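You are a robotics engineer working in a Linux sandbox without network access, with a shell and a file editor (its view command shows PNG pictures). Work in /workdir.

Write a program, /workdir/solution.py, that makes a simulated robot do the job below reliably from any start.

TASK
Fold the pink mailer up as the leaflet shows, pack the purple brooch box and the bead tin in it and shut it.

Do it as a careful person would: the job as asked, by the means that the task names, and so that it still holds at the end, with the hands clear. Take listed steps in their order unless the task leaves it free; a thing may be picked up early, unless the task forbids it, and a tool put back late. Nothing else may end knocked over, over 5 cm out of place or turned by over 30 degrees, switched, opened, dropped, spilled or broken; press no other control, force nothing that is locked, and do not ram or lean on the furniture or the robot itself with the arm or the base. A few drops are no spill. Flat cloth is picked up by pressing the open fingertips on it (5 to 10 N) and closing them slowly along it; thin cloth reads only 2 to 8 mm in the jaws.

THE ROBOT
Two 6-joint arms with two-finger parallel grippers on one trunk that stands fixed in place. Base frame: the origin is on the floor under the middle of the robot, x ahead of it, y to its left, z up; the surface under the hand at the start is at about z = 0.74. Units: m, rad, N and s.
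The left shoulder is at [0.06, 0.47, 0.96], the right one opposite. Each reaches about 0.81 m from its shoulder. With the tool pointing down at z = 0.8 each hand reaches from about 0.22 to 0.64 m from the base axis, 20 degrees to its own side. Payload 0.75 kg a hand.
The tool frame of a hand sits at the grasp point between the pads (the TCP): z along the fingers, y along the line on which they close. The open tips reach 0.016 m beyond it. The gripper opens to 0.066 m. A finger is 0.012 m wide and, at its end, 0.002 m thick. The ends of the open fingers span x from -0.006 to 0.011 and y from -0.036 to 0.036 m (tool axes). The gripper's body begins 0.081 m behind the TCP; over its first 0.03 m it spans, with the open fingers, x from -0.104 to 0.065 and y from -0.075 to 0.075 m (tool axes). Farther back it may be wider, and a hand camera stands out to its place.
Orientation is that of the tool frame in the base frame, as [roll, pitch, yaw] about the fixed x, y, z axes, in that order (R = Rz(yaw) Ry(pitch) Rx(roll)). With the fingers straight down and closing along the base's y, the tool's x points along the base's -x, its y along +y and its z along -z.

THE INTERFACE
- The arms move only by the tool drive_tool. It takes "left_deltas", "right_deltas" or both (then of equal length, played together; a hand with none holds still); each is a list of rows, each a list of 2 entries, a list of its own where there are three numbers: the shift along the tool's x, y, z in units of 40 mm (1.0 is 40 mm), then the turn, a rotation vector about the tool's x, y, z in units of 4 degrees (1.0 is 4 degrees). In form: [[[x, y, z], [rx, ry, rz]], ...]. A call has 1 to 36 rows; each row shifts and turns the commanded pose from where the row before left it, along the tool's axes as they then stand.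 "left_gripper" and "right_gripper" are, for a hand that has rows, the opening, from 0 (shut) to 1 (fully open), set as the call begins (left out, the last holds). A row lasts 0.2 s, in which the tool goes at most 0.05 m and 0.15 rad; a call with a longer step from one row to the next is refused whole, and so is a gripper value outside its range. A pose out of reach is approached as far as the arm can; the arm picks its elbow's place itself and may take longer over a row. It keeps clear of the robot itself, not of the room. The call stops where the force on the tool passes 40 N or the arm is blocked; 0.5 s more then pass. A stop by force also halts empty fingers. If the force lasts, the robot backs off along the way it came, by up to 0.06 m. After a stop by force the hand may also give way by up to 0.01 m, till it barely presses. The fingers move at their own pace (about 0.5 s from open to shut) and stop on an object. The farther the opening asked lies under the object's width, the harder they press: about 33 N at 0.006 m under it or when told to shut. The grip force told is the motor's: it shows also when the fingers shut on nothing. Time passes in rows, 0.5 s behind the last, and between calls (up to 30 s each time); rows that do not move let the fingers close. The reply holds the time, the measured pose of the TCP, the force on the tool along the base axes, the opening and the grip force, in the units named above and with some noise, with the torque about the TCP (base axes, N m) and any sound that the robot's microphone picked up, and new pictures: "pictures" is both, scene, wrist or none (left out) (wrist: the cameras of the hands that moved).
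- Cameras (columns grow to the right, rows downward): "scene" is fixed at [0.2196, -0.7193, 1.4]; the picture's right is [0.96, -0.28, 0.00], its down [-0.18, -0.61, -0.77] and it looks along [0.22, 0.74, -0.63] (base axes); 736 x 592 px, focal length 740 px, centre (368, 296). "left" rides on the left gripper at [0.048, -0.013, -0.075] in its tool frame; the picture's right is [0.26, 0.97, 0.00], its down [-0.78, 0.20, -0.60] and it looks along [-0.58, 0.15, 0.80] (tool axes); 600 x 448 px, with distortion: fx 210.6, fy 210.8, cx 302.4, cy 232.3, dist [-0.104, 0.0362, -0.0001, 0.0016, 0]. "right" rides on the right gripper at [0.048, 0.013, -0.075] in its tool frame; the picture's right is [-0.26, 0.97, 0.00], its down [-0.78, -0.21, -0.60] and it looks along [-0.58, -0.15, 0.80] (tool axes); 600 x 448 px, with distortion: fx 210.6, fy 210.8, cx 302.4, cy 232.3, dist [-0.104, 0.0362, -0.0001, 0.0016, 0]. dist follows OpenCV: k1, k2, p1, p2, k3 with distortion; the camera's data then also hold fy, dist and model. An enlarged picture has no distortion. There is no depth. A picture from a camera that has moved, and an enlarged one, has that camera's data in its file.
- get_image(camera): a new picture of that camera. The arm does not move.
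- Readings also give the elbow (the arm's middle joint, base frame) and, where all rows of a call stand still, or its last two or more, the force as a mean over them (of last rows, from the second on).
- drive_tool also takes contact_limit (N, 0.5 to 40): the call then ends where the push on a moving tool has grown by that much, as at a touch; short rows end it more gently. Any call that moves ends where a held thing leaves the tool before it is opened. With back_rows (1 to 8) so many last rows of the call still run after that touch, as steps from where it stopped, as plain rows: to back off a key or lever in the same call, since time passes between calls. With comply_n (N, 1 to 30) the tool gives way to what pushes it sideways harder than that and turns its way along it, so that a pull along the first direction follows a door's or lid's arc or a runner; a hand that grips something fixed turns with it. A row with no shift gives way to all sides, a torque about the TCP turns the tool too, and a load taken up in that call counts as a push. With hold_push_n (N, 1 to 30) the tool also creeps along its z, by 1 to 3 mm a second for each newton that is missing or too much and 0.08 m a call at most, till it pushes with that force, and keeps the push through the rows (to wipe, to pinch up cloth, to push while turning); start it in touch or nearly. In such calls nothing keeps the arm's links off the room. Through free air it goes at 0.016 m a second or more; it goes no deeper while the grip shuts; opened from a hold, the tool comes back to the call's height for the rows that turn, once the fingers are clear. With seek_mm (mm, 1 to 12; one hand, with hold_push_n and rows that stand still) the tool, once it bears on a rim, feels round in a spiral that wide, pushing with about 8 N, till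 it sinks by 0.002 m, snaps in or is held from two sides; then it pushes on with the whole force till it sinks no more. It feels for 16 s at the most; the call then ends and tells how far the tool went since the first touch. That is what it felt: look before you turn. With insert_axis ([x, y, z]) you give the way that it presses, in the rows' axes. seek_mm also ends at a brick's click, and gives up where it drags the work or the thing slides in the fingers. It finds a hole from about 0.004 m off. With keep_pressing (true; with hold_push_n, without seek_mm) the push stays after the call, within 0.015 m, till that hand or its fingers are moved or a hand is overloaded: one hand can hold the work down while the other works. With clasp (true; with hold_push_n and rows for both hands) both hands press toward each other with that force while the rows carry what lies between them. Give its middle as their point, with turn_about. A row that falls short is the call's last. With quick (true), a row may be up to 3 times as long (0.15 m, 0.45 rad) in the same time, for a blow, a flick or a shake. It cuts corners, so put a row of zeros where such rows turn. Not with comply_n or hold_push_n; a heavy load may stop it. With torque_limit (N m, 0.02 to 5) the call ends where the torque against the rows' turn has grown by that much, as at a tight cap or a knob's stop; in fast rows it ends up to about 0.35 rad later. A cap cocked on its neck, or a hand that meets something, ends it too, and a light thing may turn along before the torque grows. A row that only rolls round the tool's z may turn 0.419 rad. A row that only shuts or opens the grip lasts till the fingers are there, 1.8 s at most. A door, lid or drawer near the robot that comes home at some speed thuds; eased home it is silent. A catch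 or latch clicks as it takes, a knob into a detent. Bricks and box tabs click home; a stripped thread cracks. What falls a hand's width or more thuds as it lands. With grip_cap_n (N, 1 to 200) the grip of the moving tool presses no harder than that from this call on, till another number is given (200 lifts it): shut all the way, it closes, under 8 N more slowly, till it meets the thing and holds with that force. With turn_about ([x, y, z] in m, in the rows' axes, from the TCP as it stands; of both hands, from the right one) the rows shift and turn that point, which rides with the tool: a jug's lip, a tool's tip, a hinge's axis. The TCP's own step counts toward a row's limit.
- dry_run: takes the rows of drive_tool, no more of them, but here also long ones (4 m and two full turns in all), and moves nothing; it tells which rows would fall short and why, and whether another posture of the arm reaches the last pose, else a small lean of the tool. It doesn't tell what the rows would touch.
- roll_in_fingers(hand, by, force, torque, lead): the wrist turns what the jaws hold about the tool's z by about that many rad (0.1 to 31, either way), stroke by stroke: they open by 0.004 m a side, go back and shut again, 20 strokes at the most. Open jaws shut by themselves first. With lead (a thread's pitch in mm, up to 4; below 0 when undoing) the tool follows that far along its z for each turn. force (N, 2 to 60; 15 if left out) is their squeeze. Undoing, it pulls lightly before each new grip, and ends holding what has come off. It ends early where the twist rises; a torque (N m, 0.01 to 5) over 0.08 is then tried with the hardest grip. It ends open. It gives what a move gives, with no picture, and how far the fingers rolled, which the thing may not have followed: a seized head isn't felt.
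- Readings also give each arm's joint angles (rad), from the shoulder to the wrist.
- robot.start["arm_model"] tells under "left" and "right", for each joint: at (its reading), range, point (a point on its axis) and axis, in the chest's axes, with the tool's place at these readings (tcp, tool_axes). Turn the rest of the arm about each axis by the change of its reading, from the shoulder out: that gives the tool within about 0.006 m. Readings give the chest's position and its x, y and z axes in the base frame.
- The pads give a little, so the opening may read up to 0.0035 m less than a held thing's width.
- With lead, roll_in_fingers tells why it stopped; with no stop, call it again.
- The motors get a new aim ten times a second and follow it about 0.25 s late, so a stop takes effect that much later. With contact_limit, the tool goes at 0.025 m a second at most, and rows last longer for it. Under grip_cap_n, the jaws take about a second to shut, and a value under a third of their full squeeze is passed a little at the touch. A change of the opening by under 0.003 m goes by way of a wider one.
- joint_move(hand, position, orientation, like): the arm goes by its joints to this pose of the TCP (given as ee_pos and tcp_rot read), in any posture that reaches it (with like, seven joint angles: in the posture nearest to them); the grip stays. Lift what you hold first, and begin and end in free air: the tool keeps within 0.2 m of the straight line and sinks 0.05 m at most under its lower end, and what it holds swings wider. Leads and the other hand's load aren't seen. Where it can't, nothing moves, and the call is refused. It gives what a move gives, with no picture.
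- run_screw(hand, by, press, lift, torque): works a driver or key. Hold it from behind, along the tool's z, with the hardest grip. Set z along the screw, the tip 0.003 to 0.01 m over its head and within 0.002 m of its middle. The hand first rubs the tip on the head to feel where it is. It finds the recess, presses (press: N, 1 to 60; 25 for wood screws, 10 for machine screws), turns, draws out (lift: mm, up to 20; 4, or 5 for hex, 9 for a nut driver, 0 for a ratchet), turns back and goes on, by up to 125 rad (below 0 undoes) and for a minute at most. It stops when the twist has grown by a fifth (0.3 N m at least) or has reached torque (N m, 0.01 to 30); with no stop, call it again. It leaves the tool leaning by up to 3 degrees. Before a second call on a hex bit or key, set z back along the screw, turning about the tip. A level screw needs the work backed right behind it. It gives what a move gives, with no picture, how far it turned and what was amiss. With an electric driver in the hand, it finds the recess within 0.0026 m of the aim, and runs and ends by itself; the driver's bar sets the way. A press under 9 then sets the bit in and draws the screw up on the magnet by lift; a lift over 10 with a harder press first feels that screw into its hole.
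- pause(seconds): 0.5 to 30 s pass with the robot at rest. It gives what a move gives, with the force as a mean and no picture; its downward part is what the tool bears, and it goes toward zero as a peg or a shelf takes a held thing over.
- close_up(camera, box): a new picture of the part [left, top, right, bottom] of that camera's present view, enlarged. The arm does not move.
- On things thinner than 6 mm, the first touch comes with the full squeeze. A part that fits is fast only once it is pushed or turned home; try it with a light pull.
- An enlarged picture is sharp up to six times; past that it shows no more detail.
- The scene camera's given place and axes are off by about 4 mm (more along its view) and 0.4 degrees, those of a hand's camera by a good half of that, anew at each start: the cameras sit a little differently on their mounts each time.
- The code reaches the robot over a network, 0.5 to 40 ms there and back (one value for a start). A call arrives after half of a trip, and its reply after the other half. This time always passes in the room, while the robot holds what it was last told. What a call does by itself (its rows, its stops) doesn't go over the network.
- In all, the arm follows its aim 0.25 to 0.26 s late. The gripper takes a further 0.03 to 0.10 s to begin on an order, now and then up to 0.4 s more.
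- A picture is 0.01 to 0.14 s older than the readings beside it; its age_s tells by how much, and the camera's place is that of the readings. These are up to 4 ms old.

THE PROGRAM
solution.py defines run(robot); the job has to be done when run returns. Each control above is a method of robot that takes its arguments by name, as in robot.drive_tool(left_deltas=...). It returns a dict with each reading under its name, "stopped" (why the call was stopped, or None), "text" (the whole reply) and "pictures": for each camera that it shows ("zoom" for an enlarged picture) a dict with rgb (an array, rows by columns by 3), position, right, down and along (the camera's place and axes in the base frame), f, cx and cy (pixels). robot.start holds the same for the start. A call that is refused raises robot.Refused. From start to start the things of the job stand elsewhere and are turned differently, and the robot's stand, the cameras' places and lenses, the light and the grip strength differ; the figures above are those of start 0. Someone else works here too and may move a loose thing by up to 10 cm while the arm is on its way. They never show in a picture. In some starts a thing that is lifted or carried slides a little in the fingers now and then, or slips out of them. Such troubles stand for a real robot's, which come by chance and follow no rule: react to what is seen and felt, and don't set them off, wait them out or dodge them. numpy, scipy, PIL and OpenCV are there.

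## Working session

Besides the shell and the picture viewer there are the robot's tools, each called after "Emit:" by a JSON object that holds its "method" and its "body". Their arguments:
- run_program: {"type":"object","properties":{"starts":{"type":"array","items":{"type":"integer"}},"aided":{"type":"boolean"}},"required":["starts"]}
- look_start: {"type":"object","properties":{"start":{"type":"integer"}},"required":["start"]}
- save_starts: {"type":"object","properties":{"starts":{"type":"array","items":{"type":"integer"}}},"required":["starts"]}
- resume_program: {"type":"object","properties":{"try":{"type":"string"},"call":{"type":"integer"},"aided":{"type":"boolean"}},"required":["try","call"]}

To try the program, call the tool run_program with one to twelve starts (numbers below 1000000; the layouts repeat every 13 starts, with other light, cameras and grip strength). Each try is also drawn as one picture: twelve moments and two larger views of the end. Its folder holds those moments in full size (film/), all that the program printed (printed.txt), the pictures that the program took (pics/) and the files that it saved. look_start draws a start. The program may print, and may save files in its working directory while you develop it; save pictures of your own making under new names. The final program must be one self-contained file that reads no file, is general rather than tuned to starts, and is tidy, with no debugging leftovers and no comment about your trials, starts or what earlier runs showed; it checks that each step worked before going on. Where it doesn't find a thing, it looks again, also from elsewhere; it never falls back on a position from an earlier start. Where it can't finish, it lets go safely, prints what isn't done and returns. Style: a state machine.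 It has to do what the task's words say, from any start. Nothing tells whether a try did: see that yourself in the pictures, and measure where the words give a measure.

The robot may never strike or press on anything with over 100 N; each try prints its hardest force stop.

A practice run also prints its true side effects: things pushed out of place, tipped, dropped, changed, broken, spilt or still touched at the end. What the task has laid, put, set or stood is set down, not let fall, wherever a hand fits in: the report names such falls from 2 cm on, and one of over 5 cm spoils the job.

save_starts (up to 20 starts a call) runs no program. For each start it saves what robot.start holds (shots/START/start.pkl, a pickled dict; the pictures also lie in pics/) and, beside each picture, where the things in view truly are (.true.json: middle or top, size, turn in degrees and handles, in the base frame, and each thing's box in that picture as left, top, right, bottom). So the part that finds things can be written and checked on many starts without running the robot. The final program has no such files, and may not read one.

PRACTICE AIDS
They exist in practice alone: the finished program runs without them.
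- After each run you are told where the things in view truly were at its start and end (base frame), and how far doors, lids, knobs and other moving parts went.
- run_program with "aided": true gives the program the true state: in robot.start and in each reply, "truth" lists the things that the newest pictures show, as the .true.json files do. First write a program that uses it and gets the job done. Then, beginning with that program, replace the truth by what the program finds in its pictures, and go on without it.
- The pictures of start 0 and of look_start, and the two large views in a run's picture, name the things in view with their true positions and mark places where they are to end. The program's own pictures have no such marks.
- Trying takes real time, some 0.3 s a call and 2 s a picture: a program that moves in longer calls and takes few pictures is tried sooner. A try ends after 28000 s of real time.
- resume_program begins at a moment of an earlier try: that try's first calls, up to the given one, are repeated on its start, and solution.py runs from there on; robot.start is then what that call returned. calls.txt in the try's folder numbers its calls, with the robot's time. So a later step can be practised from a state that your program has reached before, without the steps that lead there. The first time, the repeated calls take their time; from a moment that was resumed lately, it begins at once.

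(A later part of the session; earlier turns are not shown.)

```bash
cd /workdir; cat src/p5_looks.py src/p7_machine.py; cat dev/e1.py; cat solution.py; cat o.sh
```

```text
# ---------------------------------------------------------------- looking

# Viewpoints of the right hand: fingertips, way to the wrist, way to the camera. The left hand mirrors them.
SURVEY = [((125, -40, 190), (0.35, -0.35, 1), V), ((150, 40, 110), leaning(1, 45), V),
          ((150, 100, 90), leaning(1, 40, -12), U), ((150, 130, 110), leaning(1, 25, 20), U),
          ((120, 140, 120), leaning(1, 20, 30), -V), ((150, 20, 100), leaning(1, 48, -12), -V),
          ((130, 20, 130), leaning(1, 12, -50), -V), ((160, 0, 120), leaning(1, 20, -40), U),
          ((270, -20, 190), (0.2, -0.2, 1), V + U)]
LOOKS = [[((190, 8, 185), (0.45, 0, 1), U), ((140, -105, 200), (0.15, -0.6, 1), 0.3 * U - V)],
         [((230, -40, 200), (0.45, -0.2, 1), U - 0.5 * V), ((125, -75, 230), (0.35, -0.45, 1), V)],
         [((220, 25, 260), (0.4, 0, 1), U), ((190, -90, 290), (0.2, -0.4, 1), 0.6 * U - V)]]
SEARCHES = [((320, -30, 220), (0.1, -0.35, 1), -V), ((280, -40, 240), (0.35, -0.45, 1), V + 1.2 * U),
            ((420, 30, 250), (0.1, -0.1, 1), -V), ((150, -60, 250), (0.35, -0.45, 1), V)]


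class Watcher(Folder):
    """Keeps track of the mailer and of the things to pack."""

    def __init__(self, robot):
        super().__init__(robot)
        self.cameras = {side: Camera(NAME[side], robot.start, hand) for side, hand in self.arms.hands.items()}
        self.scene = Camera("scene", robot.start)
        self.views = [View(camera, robot.start["pictures"][camera.name]) for camera in (self.scene, *self.cameras.values())]
        self.whole_scene = self.views[0]
        self.places = {}

    def view(self, camera):
        return View(camera, self.arms.robot.get_image(camera=camera.name)["pictures"][camera.name])

    def close_view(self):
        """The part of the scene that the mailer can fill, enlarged."""
        room = np.vstack([block((-250, -140, 0), (250, 310, 0), 500), block((-150, -20, 300), (150, 160, 300), 500)])
        pixels = np.clip(self.whole_scene.project(apply(self.arms.frame, room)), 0, self.whole_scene.size)
        box = np.r_[pixels.min(0), pixels.max(0)].astype(int).tolist()
        if min(box[2] - box[0], box[3] - box[1]) < 60:
            return self.view(self.scene)
        return View(self.scene, self.arms.robot.close_up(camera="scene", box=box)["pictures"]["zoom"])

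    def views_from(self, frame, viewpoint):
        """Takes both hands to a viewpoint that is given in `frame`, and a picture with each."""
        poses = {}
        for side in SIDES:
            tip, back, camera = np.multiply(viewpoint, (side, 1, 1))
            poses[side] = inverse(self.arms.frame) @ frame @ at(tip, tool(back, camera))
        self.travel(poses, grip={side: OPEN for side in SIDES}, stay=2)
        return [self.view(camera) for camera in self.cameras.values()]

    def survey(self):
        """Finds the flat blank, views it from many sides and calibrates arms and cameras on it."""
        self.arms.align()
        for side, hand in self.arms.hands.items():
            hand.offsets, hand.shift, self.cameras[side].error = np.zeros(6), np.zeros(3), np.zeros(6)
        self.arms.frame = search_place(self.views, on_table(340, 50, -90), {}, 220, 60, 20)
        x, y, _ = coordinates(self.arms.frame)
        frame = on_table(np.clip(x, 290, 340), np.clip(y / 3, -35, 35), -90)
        views = [view for viewpoint in SURVEY for view in self.views_from(frame, viewpoint)]
        self.views = [self.view(self.scene)] + views[-4:]
        views.append(self.close_view())
        frame = search_place(views[::3], self.arms.frame, {}, 30, 10, 8)
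        self.arms.frame, shares = calibrate([self.scene, *self.cameras.values()], views, frame)
        self.note(f'survey {np.round(shares, 2).tolist()}', False)
        if np.sort(shares)[2] < 0.55:
            raise Trouble("the views of the blank do not agree")
        for thing in THINGS:
            self.find(thing)

    def locked(self, side):
        return self.angles["outer", side] > 80 and self.angles["top", side] + self.angles["inner", side] > 160

    def look(self):
        """Measures the mailer's place and all its creases; where they aren't found, again from elsewhere."""
        loose = [side for side in SIDES if not self.locked(side)]
        parts = ["back", "front"] * (len(loose) == 2) + ["lid", "tuck"]
        parts += [(name, side) for name in ("outer", "wing") for side in SIDES]
        parts += [(name, side) for name in ("back ear", "front ear") for side in loose]
        self.arms.align()
        for viewpoints in LOOKS:
            x, y, yaw = coordinates(self.arms.frame)
            frame = on_table(np.clip(x, 340, 440), np.clip(y / 2, -50, 50), np.clip(yaw, -98, -82))
            self.views = [view for viewpoint in viewpoints for view in self.views_from(frame, viewpoint)]
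            self.views.append(self.close_view())
            fits = []
            for distance, swing, step in (0, 0, 8), (40, 12, 8), (140, 40, 14):
                frame = search_place(self.views, self.arms.frame, self.angles, distance, swing, step)
                fits.append(fit_mailer(self.views, frame, self.angles, parts))
                if fits[-1][2] > 0.82:
                    break
            frame, angles, share = max(fits, key=lambda fit: fit[2])
            self.fitted(frame, angles, [fit[2] for fit in fits])
            if share > 0.4:
                self.arms.frame, self.angles = frame, angles
            if share > 0.7:
                return
        raise Trouble("the mailer is not to be seen as it should be")

    def sighted(self, thing):
        """Whether the last views show a thing; its pose is noted."""
        pose, score = search_thing(self.views, thing, (150, -560), (640, 640), 3)
        if score > 0.42:
            self.places[thing] = pose
        return score > 0.42

    def find(self, thing):
        """A thing's pose, from the last views or else from new ones."""
        viewpoints = iter(SEARCHES)
        while not self.sighted(thing):
            viewpoint = next(viewpoints, None)
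            if viewpoint is None:
                raise Trouble(f"the {thing} is not to be seen")
            self.views = self.views_from(on_table(330, 0, -90), viewpoint) + [self.view(self.scene)]
        return self.places[thing]
# ---------------------------------------------------------------- the state machine

class State(Enum):
    SURVEY = "find the blank"
    LOOK = "see how the mailer stands"
    CLEAR = "move the things clear of the blank"
    PLACE = "bring the mailer into reach"
    BACK_WALL = "raise the back wall"
    FRONT_WALL = "raise the front wall"
    EARS = "fold the ears in"
    FLAP = "raise the side flaps"
    SIDE_WALL = "roll the side walls over the ears"
    WINGS = "bend the lid's wings"
    WING = "crease the lid's wings"
    TUCK = "bend the tuck flap"
    PACK = "pack the brooch box and the bead tin"
    SHUT = "shut the lid"
    DONE = "done"


# Where the arms work best on the mailer: its x, and the leeway in x, y and yaw.
STATIONS = {State.BACK_WALL: (306, (11, 25, 6)), State.FRONT_WALL: (423, (15, 24, 9)),
            **dict.fromkeys((State.EARS, State.FLAP, State.SIDE_WALL), (418, (22, 30, 11))),
            **dict.fromkeys((State.WINGS, State.WING, State.TUCK, State.PACK, State.SHUT), (380, (25, 30, 9)))}


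class Machine(Job):
    """Each state does one step; then the mailer is looked at, and what is seen decides the next state."""

    TRIES = 5

    def __init__(self, robot):
        super().__init__(robot)
        self.tries = Counter()
        self.placings = 0

    def in_the_way(self, thing):
        self.sighted(thing)
        x, y, z = self.places[thing][:3, 3]
        return abs(y) < 335 or x < 290 or cKDTree(self.card()).query((x, y, z))[0] < 70

    def packed(self, thing):
        middle = self.arms.frame[:2, 3]
        pose, score = search_thing(self.views, thing, middle - 70, middle + 70, 2, CARD)
        inside = np.all(np.abs(apply(inverse(self.arms.frame), pose[:3, 3])[:2]) < (70, 40))
        self.note(f'packed {thing} {apply(inverse(self.arms.frame), pose[:3, 3]).round()} {score:.2f}', False)
        return thing in self.set_in and inside and score > 0.3

    def step_due(self):
        """The first step of the job that is still to be done, with what it is to be done to."""
        angles, loose = self.angles, [side for side in SIDES if not self.locked(side)]
        for thing in THINGS:
            if loose and self.in_the_way(thing):
                return State.CLEAR, thing
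        if len(loose) == 2 and angles["back"] < 72:
            return State.BACK_WALL,
        if len(loose) == 2 and angles["front"] < 70:
            return State.FRONT_WALL,
        for side in loose:
            if min(angles["back ear", side], angles["front ear", side]) < EAR_IN and angles["outer", side] < 30:
                return State.EARS, side
        for side in loose:
            return State.FLAP if angles["outer", side] < 30 else State.SIDE_WALL, side
        if angles["lid"] > 84 and len(self.set_in) == len(THINGS):
            return State.DONE,
        if min(angles["wing", side] for side in SIDES) < 30:
            return State.WINGS,
        for side in SIDES:
            if angles["wing", side] < 80:
                return State.WING, side
        if angles["tuck"] < 38:
            return State.TUCK,
        for thing in THINGS:
            if not self.packed(thing):
                return State.PACK, thing
        return State.SHUT,

    def next_state(self):
        """The step that is due, unless the mailer has to be brought to its station first."""
        step = self.step_due()
        if step[0] in STATIONS and self.placings < 3:
            x, leeway = STATIONS[step[0]]
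            off = np.abs(np.subtract(coordinates(self.arms.frame), (x, 0, -90)))
            if np.any(off * (1 + self.tries[step] / 4) > leeway):
                return State.PLACE, x
        return step

    def release(self):
        """Sets down what is carried, lets go of the card and draws both hands back."""
        arms = self.arms
        if self.load and arms.width(self.load) > 30:
            self.set_down(self.load, place((8 - self.tip(self.load)[2]) * Z) @ arms.wanted(self.load))
        self.load = None
        for side in sorted(SIDES, key=lambda side: arms.hands[side].push[2], reverse=True):
            opening = min(OPEN, arms.width(side) + 25) if arms.width(side) > 1 else 0
            for back in 0, 45, 45:
                try:
                    arms.move({side: arms.wanted(side) @ place(-back * Z)}, grip={side: opening}, push={side: NO_PUSH}, stay=1)
                except Trouble as trouble:
                    print(f"While drawing back: {trouble}.")
        arms.align()

    def act(self, state, *what):
        """Carries out one state and gives the next."""
        if state is State.LOOK:
            self.look()
            return self.next_state()
        self.placings = self.placings + 1 if state is State.PLACE else 0
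        {State.SURVEY: self.survey, State.CLEAR: self.park, State.PLACE: self.move_to,
         State.BACK_WALL: self.raise_back, State.FRONT_WALL: self.crease_front, State.EARS: self.fold_ears,
         State.FLAP: self.raise_flap, State.SIDE_WALL: self.fold_side, State.WINGS: self.bend_wings,
         State.WING: self.crease_wing, State.TUCK: self.bend_tuck, State.PACK: self.pack,
         State.SHUT: self.shut_lid}[state](*what)
        return State.LOOK,

    def run(self, step=(State.SURVEY,)):
        while step[0] is not State.DONE:
            self.entered(step)
            state = step[0]
            self.tries[step] += state is not State.PLACE
            if self.tries[step] > self.TRIES:
                raise Trouble(f"I could not {state.value}")
            try:
                step = self.act(*step)
                self.tries[State.LOOK,] = 0
            except Trouble as trouble:
                print(f"Trying to {state.value}: {trouble}.")
                self.release()
                step = step if state is State.SURVEY else (State.LOOK,)


def run(robot):
    machine = Machine(robot)
    try:
        machine.run()
        print("The mailer is folded, packed and shut.")
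    except Trouble as trouble:
        machine.release()
        print(f"The job is not finished: {trouble}.")
from dev import *
class E1(Dev):
    notecams=('scene',)
import sys
sys.path.insert(0,'/workdir/dev')
from e1 import *
def run(robot):
    go(robot,cls=E1,minutes=42)
#!/bin/bash
# o.sh RUNPREFIX [from-call]
for d in runs/$1*; do echo "== $d"; grep -v "STOPPED.*left the tool" $d/out.txt | awk -v n=${2:-0} '{if (match($0,/\[[0-9]+/)) c=substr($0,RSTART+1,RLENGTH-1)+0; if (c>=n) print}' | cut -c1-${3:-230}; done
```

```bash
cd /workdir; cat src/p3_sight.py; echo ------; sed -n '/def pry/,$p' src_0535/p4_moves.py; sed -n '/def on_flap/,/def carry_to/p' src_0535/p6_steps.py
```

```text
# ---------------------------------------------------------------- pictures

TABLE_TOP = block((200, -480, TABLE), (580, 600, TABLE), 15)


def ramp(value, low, high):
    return np.clip((value - low) / (high - low), 0, 1)


def pose_told(picture):
    return place(1000 * np.array(picture["position"]), np.c_[picture["right"], picture["down"], picture["along"]])


class Camera:
    """A camera's mount, on a hand or in the room, and how far it truly sits from there."""

    def __init__(self, name, start, hand=None):
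        self.name, self.hand, self.error = name, hand, np.zeros(6)
        self.mount = pose_told(start["pictures"][name])
        if hand:
            self.mount = inverse(hand.pose_read(start)) @ self.mount


class View:
    """A picture, with a vote by colour for each pixel: 1 for a thing, -1 against it, 0 where it may be hidden."""

    def __init__(self, camera, picture):
        self.camera, hand = camera, camera.hand
        self.joints = hand and hand.invert(pose_told(picture) @ inverse(camera.mount), hand.joints)
        self.focus = np.array([picture["f"], picture.get("fy", picture["f"])])
        self.centre = np.array([picture["cx"], picture["cy"]]) - 0.5
        self.distortion = np.array(picture.get("dist", np.zeros(5)), float)
        rgb = cv2.GaussianBlur(picture["rgb"].astype(np.float32), (0, 0), 0.6)
        red, green, blue = np.log(rgb + 8).transpose(2, 0, 1)
        self.size, self.shade, self.rosiness = np.array(red.shape[::-1]), green, rgb @ np.float32([1, -2, 1])
        bright, hue, glare = rgb.max(2), red + blue - 2 * green, ramp(rgb[..., 1], 185, 230)
        table = sample((green - blue) * (bright > 90) * (hue < 0.05), self.project(TABLE_TOP[None]))
        yellow = green - blue - (np.median(table[table > 0.07]) if np.sum(table > 0.07) > 20 else 0.22)
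        purple = ramp(-yellow, 0.43, 0.53) * ramp(blue - red, -0.15, -0.05) * ramp(hue, 0.3, 0.5)
        pink, bleached = (ramp(hue + more * glare, 0.1, 0.2) * ramp(bright, 65, 95) * (1 - purple) for more in (0.07, 0.15))
        wood = ramp(yellow, -0.11, -0.06) * ramp(bright, 50, 70) * (1 - pink)
        pale = ramp(bright, 110, 140) * (1 - pink) * (1 - wood) * (1 - purple)
        purple *= ramp(bright, 35, 55)
        self.votes = {"mailer": bleached - wood - pale * (1 - glare), "brooch box": purple - wood - pink - pale,
                      "bead tin": pale - wood - pink - purple}

    def pose(self):
        carrier = self.camera.hand.pose(self.joints) if self.camera.hand else np.eye(4)
        return carrier @ self.camera.mount @ nudge(self.camera.error)

    def project(self, points):
        """Pixels of points in the base frame; what lies behind the camera comes out far off the picture."""
        local = apply(inverse(self.pose()), points)
        depth = np.maximum(local[..., 2], 0.3 * np.abs(local[..., :2]).max(-1) + 1)
        x, y = local[..., 0] / depth, local[..., 1] / depth
        k1, k2, p1, p2, k3 = self.distortion
        square = x * x + y * y
        gain = 1 + square * (k1 + square * (k2 + square * k3)) + 2 * (p1 * y + p2 * x)
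        return np.stack([x * gain + p2 * square, y * gain + p1 * square], -1) * self.focus + self.centre

    def rays(self, pixels):
        """The directions of pixels in the base frame, scaled to a depth of 1."""
        flat = cv2.undistortPoints(((pixels - self.centre) / self.focus)[:, None], np.eye(3), self.distortion)[:, 0]
        return np.c_[flat, np.ones(len(flat))] @ self.pose()[:3, :3].T

    def vote(self, thing, points):
        return sample(self.votes[thing], self.project(points))


def sample(image, pixels):
    return cv2.remap(image, pixels.astype(np.float32), None, cv2.INTER_LINEAR)


# ---------------------------------------------------------------- fitting the mailer to pictures

def stencil(outline):
    """A mask of a panel with a pixel to the millimetre, and the place of its first pixel."""
    corner = np.floor(np.min(outline, 0)) - 2
    mask = np.zeros(np.int32(np.max(outline, 0) - corner + 3)[::-1], np.uint8)
    return cv2.fillPoly(mask, [np.int32(16 * (outline - corner))], 1, shift=4) > 0, corner


def rim(outline, spacing=6):
    """Points along a panel's edges, each with the edge's direction, anticlockwise."""
    outline = np.array(outline, np.float32)
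    outline = outline if cv2.contourArea(outline, True) > 0 else outline[::-1]
    points = []
    for start, end in zip(outline, np.roll(outline, -1, 0)):
        count = int(np.linalg.norm(end - start) / spacing)
        points += [np.r_[start + (end - start) * (k + 0.5) / count, 0, unit(end - start), 0] for k in range(count)]
    return np.array(points)


STENCILS = {name: stencil(outline) for name, (_, _, _, outline) in PANELS.items()}
RIMS = {name: rim(outline) for name, (_, _, _, outline) in PANELS.items()}


def cast(eye, rays, name, pose):
    """The depth at which each ray meets a panel's near face, infinite where it misses."""
    mask, corner = STENCILS[name]
    eye, (along_u, along_v, along_z) = apply(inverse(pose), eye), np.float32(pose[:3, :3].T) @ rays
    depth = np.float32(CARD * (eye[2] > 0) - eye[2]) / (along_z + np.float32(1e-7))
    column = np.clip(depth * along_u + np.float32(eye[0] - corner[0] + 0.5), 0, mask.shape[1] - 1).astype(np.int32)
    line = np.clip(depth * along_v + np.float32(eye[1] - corner[1] + 0.5), 0, mask.shape[0] - 1).astype(np.int32)
    return np.where(mask[line, column] & (depth > 0), depth, np.float32(np.inf))


def standing(frame, angles):
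    return {name: frame @ pose for name, pose in folded(angles).items()}


class Outline:
    """The mailer's edges against what lies behind it, found in one view within `reach` pixels of where expected."""

    def __init__(self, view, poses, reach):
        eye = view.pose()[:3, 3]
        self.view = view
        self.points = {name: RIMS[name][:, :3] + Z * CARD * (apply(inverse(pose), eye)[2] > 0)
                       for name, pose in poses.items()}
        points = self.placed(poses)
        ways = np.vstack([RIMS[name][:, 3:] @ pose[:3, :3].T for name, pose in poses.items()])
        outward = np.vstack([np.cross(RIMS[name][:, 3:], Z) @ pose[:3, :3].T for name, pose in poses.items()])
        pixels = view.project(points)
        normals = (view.project(points + ways) - pixels)[:, ::-1] * (1, -1)
        spread = np.sum(normals * (view.project(points + outward) - pixels), 1) / (np.sum(normals ** 2, 1) + 1e-9)
        normals *= (np.sign(spread) / (np.linalg.norm(normals, axis=1) + 1e-9))[:, None]

        def covered(offset):
            rays = np.float32(view.rays(np.clip(pixels + offset * normals, 0, view.size)).T)
            return np.any([cast(eye, rays, name, pose) < np.inf for name, pose in poses.items()], 0)

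        free = ~covered(1.5) & ~covered(5) & covered(-3) & np.all((pixels > 4) & (pixels < view.size - 5), 1)
        steps = np.arange(-reach - 4, reach + 4.1, 0.5)
        lines = pixels[:, None] + steps[:, None] * normals[:, None]
        votes, each = sample(view.votes["mailer"], lines), np.arange(len(pixels))
        slope = -gaussian_filter1d(sample(view.rosiness, lines), 1.5, axis=1, order=1)
        best = 8 + np.argmax((slope * (np.roll(votes, 6, 1) > 0.3))[:, 8:-8], 1)
        before, peak, after = (slope[each, best + k] for k in (-1, 0, 1))
        offset = steps[best] + 0.25 * np.clip((before - after) / np.minimum(before - 2 * peak + after, -1e-9), -2, 2)
        self.found = free & (votes[each, best - 6] > 0.3) & (votes[each, best + 8] < -0.3)
        self.expected = np.sum(free & (np.abs(votes[:, [4, -5]]).min(1) > 0.3))
        self.edges, self.normals = (pixels + offset[:, None] * normals)[self.found], normals[self.found]

    def placed(self, poses):
        return np.vstack([apply(pose, self.points[name]) for name, pose in poses.items()])

    def misses(self, poses):
        return np.sum((self.view.project(self.placed(poses)[self.found]) - self.edges) * self.normals, 1)


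def fit_outlines(views, model, spreads, reaches):
    """Fits changes, each expected within its spread, so that the panels that model(changes) gives lie on the
    edges seen. Gives the changes and, by view, how many edge points agree and how many should."""
    changes, prior = np.zeros(len(spreads)), np.diag(np.power(spreads, -2.0))

    def misses(changes):
        poses = model(changes)
        return np.concatenate([outline.misses(poses) for outline in outlines])

    for reach in reaches:
        poses = model(changes)
        outlines = [Outline(view, poses, reach) for view in views]
        now, step = misses(changes), 0 * changes
        slopes = np.transpose([(misses(changes + small) - now) / 0.05 for small in 0.05 * np.eye(len(changes))])
        for scale in np.geomspace(reach, max(0.7, reach / 6), 8):
            weighted = slopes.T / (4 * scale ** 2 + 4 * (now + slopes @ step) ** 2)
            step = -np.linalg.solve(weighted @ slopes + prior, weighted @ now + prior @ changes)
        changes = changes + step
    poses = model(changes)
    return changes, np.array([(np.sum(np.abs(outline.misses(poses)) < 2), outline.expected) for outline in outlines]).T


def moved(frame, change):
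    return frame @ place((change[0], change[1], 0), turn(Z, change[2]))


def search_place(views, frame, angles, distance, swing, step=10):
    """The place near `frame` at which most of the mailer's panels would be seen pink."""
    points = np.vstack([apply(pose, FILLING[name]) for name, pose in folded(angles).items()])[::9]
    shifts = block((-distance, -distance, 0), (distance, distance, 0), step)
    best, most = frame, -np.inf
    for yaw in block([-swing], [swing], step / 2.5)[:, 0]:
        trials = apply(frame, shifts[:, None] + points @ turn(Z, yaw).T)
        scores = sum(view.vote("mailer", trials).sum(1) for view in views)
        if scores.max() > most:
            best, most = moved(frame, (*shifts[scores.argmax(), :2], yaw)), scores.max()
    return best


def calibrate(cameras, views, frame):
    """Fits the arms' joint offsets, the cameras' mounts and the blank's place to views of the flat blank."""
    hands = [camera.hand for camera in cameras if camera.hand]

    def model(changes):
        for camera, error in zip(cameras, changes[3:21].reshape(3, 6)):
            camera.error = error
        for hand, errors in zip(hands, changes[21:].reshape(2, 9)):
            hand.offsets, hand.shift = np.radians(errors[:6]), errors[6:]
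        return standing(moved(frame, changes), {})

    spreads = [[20, 20, 5]] + [[2.5] * 3 + [0.25] * 3 if camera.hand else [4, 4, 6, 0.4, 0.4, 0.4] for camera in cameras]
    spreads += [[0.6, 0.6, 1, 3, 3, 3, 6, 6, 2]] * 2
    changes, (agreeing, expected) = fit_outlines(views, model, np.concatenate(spreads), (30, 22, 15, 10, 6, 4, 3))
    return moved(frame, changes), agreeing / (expected + 5)


class Judge:
    """Scores shapes of the mailer: they should cover the pink pixels, and each panel should be of one shade."""

    def __init__(self, views, frame):
        self.bundles, self.depths = [], {}
        for view in views:
            eye = view.pose()[:3, 3]
            middle = apply(frame, (0, 40, 70)) - eye
            pixels = block((1, 1), view.size - 2, max(3.5, 3.5 * view.focus[0] / np.linalg.norm(middle)))
            rays = view.rays(pixels)
            votes, shades = (np.nan_to_num(image[tuple(np.int32(pixels + 0.5).T[::-1])])
                             for image in (view.votes["mailer"], view.shade))
            near = np.linalg.norm(np.cross(rays, middle), axis=1) < 270 * np.linalg.norm(rays, axis=1)
            keep = near & (np.abs(votes) > 0.3)
            self.bundles.append((eye, np.float32(rays[keep].T.copy()), votes[keep], shades[keep]))

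    def layers(self, name, pose):
        if name not in self.depths or not np.array_equal(self.depths[name][0], pose):
            self.depths[name] = pose, [cast(eye, rays, name, pose) for eye, rays, _, _ in self.bundles]
        return self.depths[name][1]

    def score(self, poses):
        total = 0
        for depths, (_, _, votes, shades) in zip(zip(*[self.layers(*item) for item in poses.items()]), self.bundles):
            depths = np.array(depths)
            covered = depths.min(0) < np.inf
            pink = covered & (votes > 0)
            labels, shades = depths[:, pink].argmin(0), shades[pink]
            means = np.bincount(labels, shades) / (np.bincount(labels) + 1e-9)
            total += votes[covered].sum() - np.minimum(((shades - means[labels]) / 0.45) ** 2, 0.8).sum()
        return total


def flap(side, outer, roll):
    """The angles of a side flap's three creases, `roll` being the sum of the upper two."""
    top = np.interp(roll, (0, 80, 180), (0, 45, 82))
    return {("outer", side): outer, ("top", side): top, ("inner", side): roll - top}


def shapes(part):
    """The angles that are tried for a crease, or for all of a side flap."""
    if part[0] == "outer":
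        return [flap(part[1], outer, roll) for outer in range(0, 91, 15) for roll in range(0, 181, 20)]
    low, high = {"back": (0, 105), "front": (0, 110), "lid": (-25, 95)}.get(part, (-20, 110))
    low = -60 if "ear" in part[0] else low
    return [{part: angle} for angle in range(low, high + 1, 5 if part in ("back", "lid") else 10)]


def fit_mailer(views, frame, angles, parts):
    """Improves a guess at the mailer's place and shape, of which `parts` may be far off.
    Gives place, angles and the share of the edges that agree."""
    judge = Judge(views, frame)

    def model(changes):
        return standing(moved(frame, changes), {name: angles[name] + by for name, by in zip(CREASES, changes[3:])})

    for reaches in (16, 10), (6, 3, 3):
        for part in parts:
            trials = [angles] + [{**angles, **shape} for shape in shapes(part)]
            scores = [judge.score(standing(frame, trial)) for trial in trials]
            angles = trials[np.argmax(scores)] if max(scores) > scores[0] + 20 else angles
        spreads = [8, 8, 3] + [8 if name in parts or ("outer", name[1]) in parts else 2 for name in CREASES]
        changes, (agreeing, expected) = fit_outlines(views, model, spreads, reaches)
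        frame, angles = moved(frame, changes), {name: angles[name] + by for name, by in zip(CREASES, changes[3:])}
    return frame, angles, agreeing.sum() / (expected.sum() + 10)


# ---------------------------------------------------------------- finding the things to pack

THINGS = {"brooch box": (54, 75, (2, 18)), "bead tin": (46, 62, (17,))}    # width, length, heights of its colour


def search_thing(views, thing, low, high, step, level=0):
    """The pose, with its length along y, at which a thing's top fits the votes best, and how well, up to 1."""
    width, length, heights = THINGS[thing]
    x, y = np.meshgrid(*[np.arange(a - 50, b + 50, step) for a, b in zip(low, high)], indexing="ij")
    votes = np.array([np.min([view.vote(thing, np.dstack([x, y, 0 * x + TABLE + level + z])) for z in heights], 0)
                      for view in views])
    votes = np.float32(votes.sum(0) / np.maximum(1, np.abs(votes).sum(0)))
    margin = int(50 / step)
    patch, best, most = step * np.dstack(np.mgrid[-margin:margin + 1, -margin:margin + 1]), None, -np.inf
    for yaw in np.arange(0, 180, 2 * step):
        beyond = np.max(np.abs(patch @ turn(Z, yaw)[:2, :2]) - (width / 2, length / 2), 2)
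        bands = [np.float32(ramp(way * beyond, 0, step) * (np.abs(beyond) < 9)) for way in (-1, 1)]
        inside, around = [cv2.matchTemplate(votes, band / band.sum(), cv2.TM_CCORR) for band in bands]
        scores = (inside - around) / 4 + np.minimum(inside, -around) / 2
        if scores.max() > most:
            index, most = tuple(np.add(np.unravel_index(scores.argmax(), scores.shape), margin)), scores.max()
            best = place((x[index], y[index], TABLE + level), turn(Z, yaw))
    return best, most
------
    def pry(self, side, root, way, length, camera, top, force=8):
        """Lifts a flat flap by the friction of a fingertip on its edge, till it keeps some of the bend."""
        axes = tool(way * sin(6) + Z * cos(6), camera)
        tip = finger(axes, way)

        def along(angle):
            return way * cos(angle) + Z * sin(angle)

        def on_arc(angle, radius=length):
            return at(root + radius * along(angle) + level * Z, axes, tip)

        outside = root + way * (length + 6)
        self.travel({side: at(outside + 45 * Z, axes, tip)}, grip={side: OPEN})
        level = self.land(side, outside[:2], axes, 1.5, tip) - 0.3
        self.work(side, on_arc(0, length - 1), -10 * way - 2 * Z, bracing=0.5, step=2, stay=2)
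        self.work(side, [on_arc(angle) for angle in sweep(0, top, 8)], -force * along(top / 2), bracing=0.7, step=11)
        self.note('pried')
        self.arms.wait(2)
        self.work(side, on_arc(top - 8, length + 16), NO_PUSH)

    def scoop(self, side, root, way, length, axes, depth=15, level=7):
        """Slides the lower finger under a raised edge; gives the poses that carry it round the crease."""
        tip = finger(axes, way)

        def on_arc(angle, radius=length - depth):
            return at(root + radius * (way * cos(angle) + Z * sin(angle)) + level * cos(angle) * Z, axes, tip)

        self.travel({side: place(45 * Z) @ on_arc(0, length + 16)}, grip={side: OPEN})
        self.arms.move({side: on_arc(0, length + 8)}, step=12)
        self.arms.move({side: on_arc(0)}, step=6)
        return on_arc
    def on_flap(side, outer, roll, panel, reach, v=-33):
        """A point on the outside of a side flap, `reach` from its pair of top creases."""
        top = np.interp(roll, (0, 80, 180), (0, 60, 90))
        pose = folded({("outer", side): outer, ("top", side): top, ("inner", side): roll - top})[panel, side]
        return apply(pose, (side * (INNER_ROOT + reach if panel == "inner" else TOP_ROOT - reach), v, 0))

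    def raise_flap(self, side):
        """Brings a side flap up and over with one finger, so that it stays standing."""
        arms, way = self.arms, side * U
        root, length = np.array([side * HALF_WIDTH, -4, 0]), INNER_TIP - HALF_WIDTH
        axes = tool(leaning(side, 48) - 0.2 * V, -V)
        tip = finger(axes, way)
        if apply(folded(self.angles)["inner", side], (side * INNER_TIP, 0, 0))[2] < 16:
            self.pry(side, root + 64.4 * way, way, length - 64.4, -V, 55)
        self.scoop(side, root, way, length - 4, axes)
        shapes = (5, 20), (16, 22), (30, 28), (45, 42), (58, 60), (68, 78)
        path = [at(self.on_flap(side, *shape, "inner", 46, -4), axes, tip) for shape in shapes]
        self.work(side, path, -way, step=10)
        arms.wait(4)
        self.work(side, [place(12 * Z) @ path[-1], place(125 * way + 35 * Z) @ path[-1]], NO_PUSH)
        self.angles.update(flap(side, 42, 60))

    def roll_flap(self, side):
        """Pinches the flap over the ears till its tabs are home."""
        arms, way = self.arms, side * U
        axes = tool(leaning(side, 56) - 0.2 * V, -V)
        tip = finger(axes, Z)
        self.travel({side: at((side * 195, -33, 103), axes, tip)}, grip={side: OPEN})
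        shapes = (46, 31), (60, 38), (72, 46), (82, 55)
        self.work(side, [at(self.on_flap(side, *shape, "inner", 51), axes, tip) for shape in shapes], -way, step=10)
        for roll, depth, reach, down in ((68, 22, 47, 2), (82, 22, 39, 2), (95, 20, 30, 2), (108, 18, 23, 2),
                                         (120, 17, 19, 2), (134, 19, 21, 5), (148, 24, 25, 5)):
            outer, inner = self.on_flap(side, 89, roll, "outer", depth), self.on_flap(side, 89, roll, "inner", reach)
            pose = at((outer + inner) / 2, tool(side * unit(np.cross(V, inner - outer)) - 0.2 * V, -V))
            self.work(side, pose, -way - down * Z, step=8, grip={side: min(OPEN, np.linalg.norm(inner - outer) - 1)})

        def pinch(width, lean, down, opening, **options):
            pose = at((side * (99.7 - width / 2), -33, 26), tool(leaning(side, lean) - 0.2 * V, -V))
            self.work(side, pose, -down * Z, step=5, swing=3, grip={side: opening}, **options)

        pinch(21, 0, 4, 21)
        pinch(10, 8, 0, 5, stay=2)
        pinch(10, -5, 8, 7, stay=2)
        pinch(10, 0, 0, 26, stay=1)
        self.rise(side, height=85)
        self.angles.update({("outer", side): 90, ("top", side): 80, ("inner", side): 100,
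                            ("back ear", side): 90, ("front ear", side): 90})

    def seat_flap(self, side):
        """Presses on top of a rolled side wall."""
        arms, spot = self.arms, (side * 92, -12)
        axes = tool(Z + 0.1 * side * U - 0.25 * V, -V)
        arms.move({side: at((*spot, 85), axes)}, grip={side: 0}, stay=2)
        level = self.land(side, spot, axes, 66)
        for force in 8, 14:
            arms.move({side: at((*spot, level - 1), axes)}, push={side: -force * Z}, stay=3)
        self.note(f'seated {level:.1f}')
        self.rise(side, height=90)

    def fold_side(self, side):
        self.hold(-side, (-side * 24, -18), leaning(-side, 21))
        if self.angles["outer", side] < 30:
            self.raise_flap(side)
            self.note('raised')
        self.roll_flap(side)
        self.seat_flap(side)
        self.let_go(-side, (-side * 10, 0, 85))

    def carry_to(self, x):
```

```bash
cd /workdir; cat dev/dev.py; for s in 2 5 9; do grep -n "FLAP\|SIDE_WALL" runs/072_start$s/out.txt | head -5; done
```

```text
from lib import *
import os,traceback,copy
def short(n): return ''.join(w[0] for w in n.split()[2:])
KEY={'bw':'back','fw':'front','l':'lid','tf':'tuck'}
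for s,c in((-1,'l'),(1,'r')):
    for k,n in(('lw','wing'),('be','back ear'),('fe','front ear'),('ow','outer'),('wt','top'),('iw','inner')): KEY[c+k]=(n,s)
RK={v:k for k,v in KEY.items()}
def out(o):
    with open('out.txt','a') as g: g.write(o.replace('. ',' ').replace('.]',']').replace('   ',' ').replace('  ',' ').replace('[ ','[')+'\n')
import builtins
_print=builtins.print
def _both(*a,**k): _print(*a,**k); out('!! '+' '.join(map(str,a))[:200])
class Count:
    def __init__(s,robot,n): s.r=robot; s.n=n; s.start=robot.start; s.Refused=getattr(robot,'Refused',Exception); s.T={}; s.clock=robot.start.get('clock',0); s.shots=[]; s.keep=False
    def __getattr__(s,k):
        def f(**kw):
            s.n+=1; r=getattr(s.r,k)(**kw)
            if 'clock' in r:
                s.clock=r['clock']; s.keep=s.keep and sys._getframe(2).f_code.co_name=='play' and 'views_from' in [sys._getframe(i).f_code.co_name for i in range(3,7)]
                if not s.keep: s.T={}; s.shots=[]
                with open('log.txt','a') as g: g.write(f"{s.n} {r['clock']:.0f}s "+' | '.join(f"{h[0]} p{(np.array(r[h+'_ee_pos'])*1000-(0,0,740)).round().astype(int)} F{np.array(r[h+'_contact_force']).round().astype(int)} q{np.degrees(np.array(r[h+'_joint angles'])[JOINTS]).round().astype(int)} w{r[h+'_width']*1000:.1f}" for h in('left','right')).replace('  ',' ').replace('  ',' ')+'\n')
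            if r.get('pictures'):
                s.keep='views_from' in [sys._getframe(i).f_code.co_name for i in range(1,4)]
                s.T.update({t['name']:t for t in r.get('truth',[])})
                for c,p in r['pictures'].items(): s.shots.append((kw.get('camera',c),{**p,'rgb':cv2.imencode('.webp',p['rgb'],[cv2.IMWRITE_WEBP_QUALITY,101])[1]}))
            if r.get('stopped'): out(f'[{s.n}] STOPPED '+r['stopped'][:90])
            for l in r['text'].split('\n'):
                if k in('drive_tool','pause') and not any(w in l for w in('stopped in','clock','_ee_pos','tcp_rot','force','torque:','width','joint','elbow','chest','truth','stops so far')) and l.strip(): out(f'   [{s.n}]>> '+l[:160])
            return r
        return f
_play=Arms.play
def play(s,tracks,**kw):
    _play(s,tracks,**kw); f=sys._getframe(1); names=[]
    while f and len(names)<4: names.append(f.f_code.co_name); f=f.f_back
    with open('joints.pkl','ab') as g:
        for side in tracks:
            h=s.hands[side]; pickle.dump(dict(n=s.robot.n,side=side,names=names,want=h.joints,aim=h.invert(h.aim,h.joints),read=h.joints_read(s.reading),drift=h.drift,push=h.push,track=np.array(tracks[side]),stay=kw.get('stay',0),w=s.width(side)),g)
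Arms.play=play
def true_angles(T,frame):
    A={short(n):t['now'] for n,t in T.items() if 'now' in t}
    v=frame[:3,1]; ax={short(k):np.array(t['axis']) for k,t in T.items() if 'axis' in t}
    def via(keys,sg):
        for k in keys:
            if k in ax:
                a=ax[k]*(-1 if k[0]=='r' else 1)*sg
                return np.degrees(np.arctan2(a[2],a@v*sg))
    for k,keys,sg in(('bw',('lbe','rbe'),1),('fw',('lfe','rfe'),-1)):
        if k not in A and via(keys,sg) is not None: A[k]=via(keys,sg)
    if 'l' not in A and 'bw' in A and via(('llw','rlw'),1) is not None: A['l']=wrap(via(('llw','rlw'),1)-A['bw'])
    return A
def tpose(t): return on_table(t['centre'][0]*1000,t['centre'][1]*1000,t['yaw'])
class Dev(Machine):
    notecams=None; D=np.eye(4); stop=None; notes=True
    def head(s,tag): return f'[{s.arms.robot.n} {s.arms.robot.clock:.0f}s] {tag}'
    def note(s,tag,what=None):
        rb=s.arms.robot; o=s.head(tag); n0=rb.n
        if what is None and s.notes:
            ims=[]
            for c in s.notecams or ('scene','right' if s.arms.hands[LEFT].push[2]<-12 else 'left'):
                im=rb.get_image(camera=c)['pictures'][c]['rgb'][...,::-1].copy(); cv2.putText(im,f'{rb.n} {tag}',(5,22),0,0.7,(0,255,255),2); ims.append(cv2.resize(im,(600,448)))
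            cv2.imwrite(f's{n0:03d}.jpg',np.hstack(ims))
            m=rb.T.get('pink mailer')
            if m: o+=f" dM{np.round(coordinates(inverse(s.arms.frame)@s.D@tpose(m)))}"+(f" tilt{m['tilt']}" if m.get('tilt') else '')
            o+=''.join(f' {k}={v:.0f}' for k,v in sorted(true_angles(rb.T,s.arms.frame).items()) if abs(v-s.base.get(KEY[k],0))>3)
        if what is None:
            for side in SIDES:
                p=s.tip(side); w=apply(s.arms.wanted(side),TIP)
                if p[2]<150 or np.linalg.norm(p-w)>3: o+=f' |{NAME[side][0]} {p.round(0)} e{(p-w).round(1)} w{s.arms.width(side):.0f}'
        elif tag.startswith('survey'):
            m=rb.T.get('pink mailer')
            if m: s.D=s.arms.frame@inverse(tpose(m)); o=s.head('survey')+f" minshare {min(eval(tag[7:]))} D{np.subtract(coordinates(s.arms.frame),coordinates(tpose(m)))}"
            o+=' '.join(f' {np.degrees(h.offsets)}{h.shift}' for h in s.arms.hands.values())
        elif tag.startswith('hover'):
            t=rb.T.get('purple brooch box' if 'brooch' in tag else 'bead tin'); o+=f' {np.round(coordinates(what))}'
            if t: x,y,a=np.subtract(coordinates(inverse(s.D)@what),coordinates(tpose(t))); o+=f' err{np.array([x,y,wrap(a+90,180)])}'
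            pickle.dump(dict(shots=rb.shots,T=rb.T,cams=(s.scene,*s.cameras.values()),D=s.D),open(f'hover{rb.n:03d}.pkl','wb'))
        out('  '+o)
    def fitted(s,frame,angles,shares):
        rb=s.arms.robot; A=true_angles(rb.T,frame); m=rb.T.get('pink mailer')
        pickle.dump(dict(shots=rb.shots,T=rb.T,A=A,cams=(s.scene,*s.cameras.values()),D=s.D,frame=s.arms.frame,angles=s.angles,fit=(frame,angles)),open(f'look{rb.n:03d}.pkl','wb'))
        o=s.head('look')+f' {np.round(coordinates(frame))} q'+'/'.join(f'{100*q:.0f}' for q in shares)
        if m: o+=f" err{np.array(coordinates(inverse(frame)@s.D@tpose(m)))}"+(f" tilt{m['tilt']}" if m.get('tilt') else '')
        for n,v in angles.items():
            k=RK[n]; wrong=k in A and abs(A[k]-v)>5
            if wrong or abs(v-s.base.get(n,0))>4: o+=f' {k}={v:.0f}'+(f'({A[k]:.0f}!)' if wrong else '')
        s.base=dict(angles); out('  '+o)
    def entered(s,step):
        a=s.arms; rb=a.robot
        if step[0] is State.LOOK and s.left is not None:
            s.left-=1
        if step[0] is not State.LOOK:
            keep=a.reading,s.views; s.n=rb.n; a.robot=a.reading=None; w=s.whole_scene=copy.copy(s.whole_scene); w.votes=w.shade=w.rosiness=None; s.views=[]
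            pickle.dump(({k:v for k,v in s.__dict__.items() if k not in('stop','left')},step),open(f'st{s.n:03d}.pkl','wb')); a.robot=rb; a.reading,s.views=keep
            out(s.head(' '.join([step[0].name,*map(str,step[1:])]))+time.strftime(' @%M:%S'))
            if time.time()>END or s.tries[step]>=3 or s.stop and s.stop(step) or s.left is not None and s.left<=0: raise KeyboardInterrupt
def go(robot,path=None,stop=None,steps=None,cls=Dev,first=None,minutes=30):
    global END; END=time.time()+60*minutes
    builtins.print=_both
    if isinstance(path,list):
        cands=path; path=None
        for c in cands:
            run,n=c.split(':'); d=f'/workdir/runs/{run}'
            t=[float(l.split()[1]) for l in open(d+'/calls.txt') if l.split()[0]==n][0]
            if abs(t-robot.start['clock'])<0.15: path=f'{d}/st{int(n):03d}.pkl'
        assert path or robot.start['clock']==0
    if path:
        j=cls.__new__(cls); j.__dict__,step=pickle.load(open(path,'rb')); j.arms.robot=Count(robot,j.n); j.arms.reading=robot.start; step=first or step; j.arms.__dict__.setdefault('aligned',True); j.arms.__dict__.setdefault('clicks',0); j.__dict__.setdefault('placings',0)
    else: j=cls(Count(robot,0)); step=(State.SURVEY,); j.base={}
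    j.stop=stop; j.left=steps
    try: j.run(step); out(j.head('DONE'))
    except KeyboardInterrupt: out('halted')
    except Trouble as t: print('GIVE UP',t); j.release()
    except Exception: out(traceback.format_exc())
42:[275 474s] FLAP -1 @11:47
47:[306 518s] FLAP -1 @12:54
52:[337 563s] FLAP -1 @13:59
57:[367 612s] FLAP -1 @15:16
35:[240 428s] FLAP -1 @10:55
40:[270 476s] FLAP -1 @12:12
45:[300 525s] SIDE_WALL -1 @13:31
53:[338 582s] FLAP 1 @15:08
58:[369 626s] FLAP 1 @16:18
32:[224 395s] FLAP -1 @09:59
37:[254 444s] FLAP -1 @11:19
42:[284 493s] SIDE_WALL -1 @12:37
56:[356 608s] SIDE_WALL -1 @15:32
70:[428 722s] SIDE_WALL -1 @18:33
```

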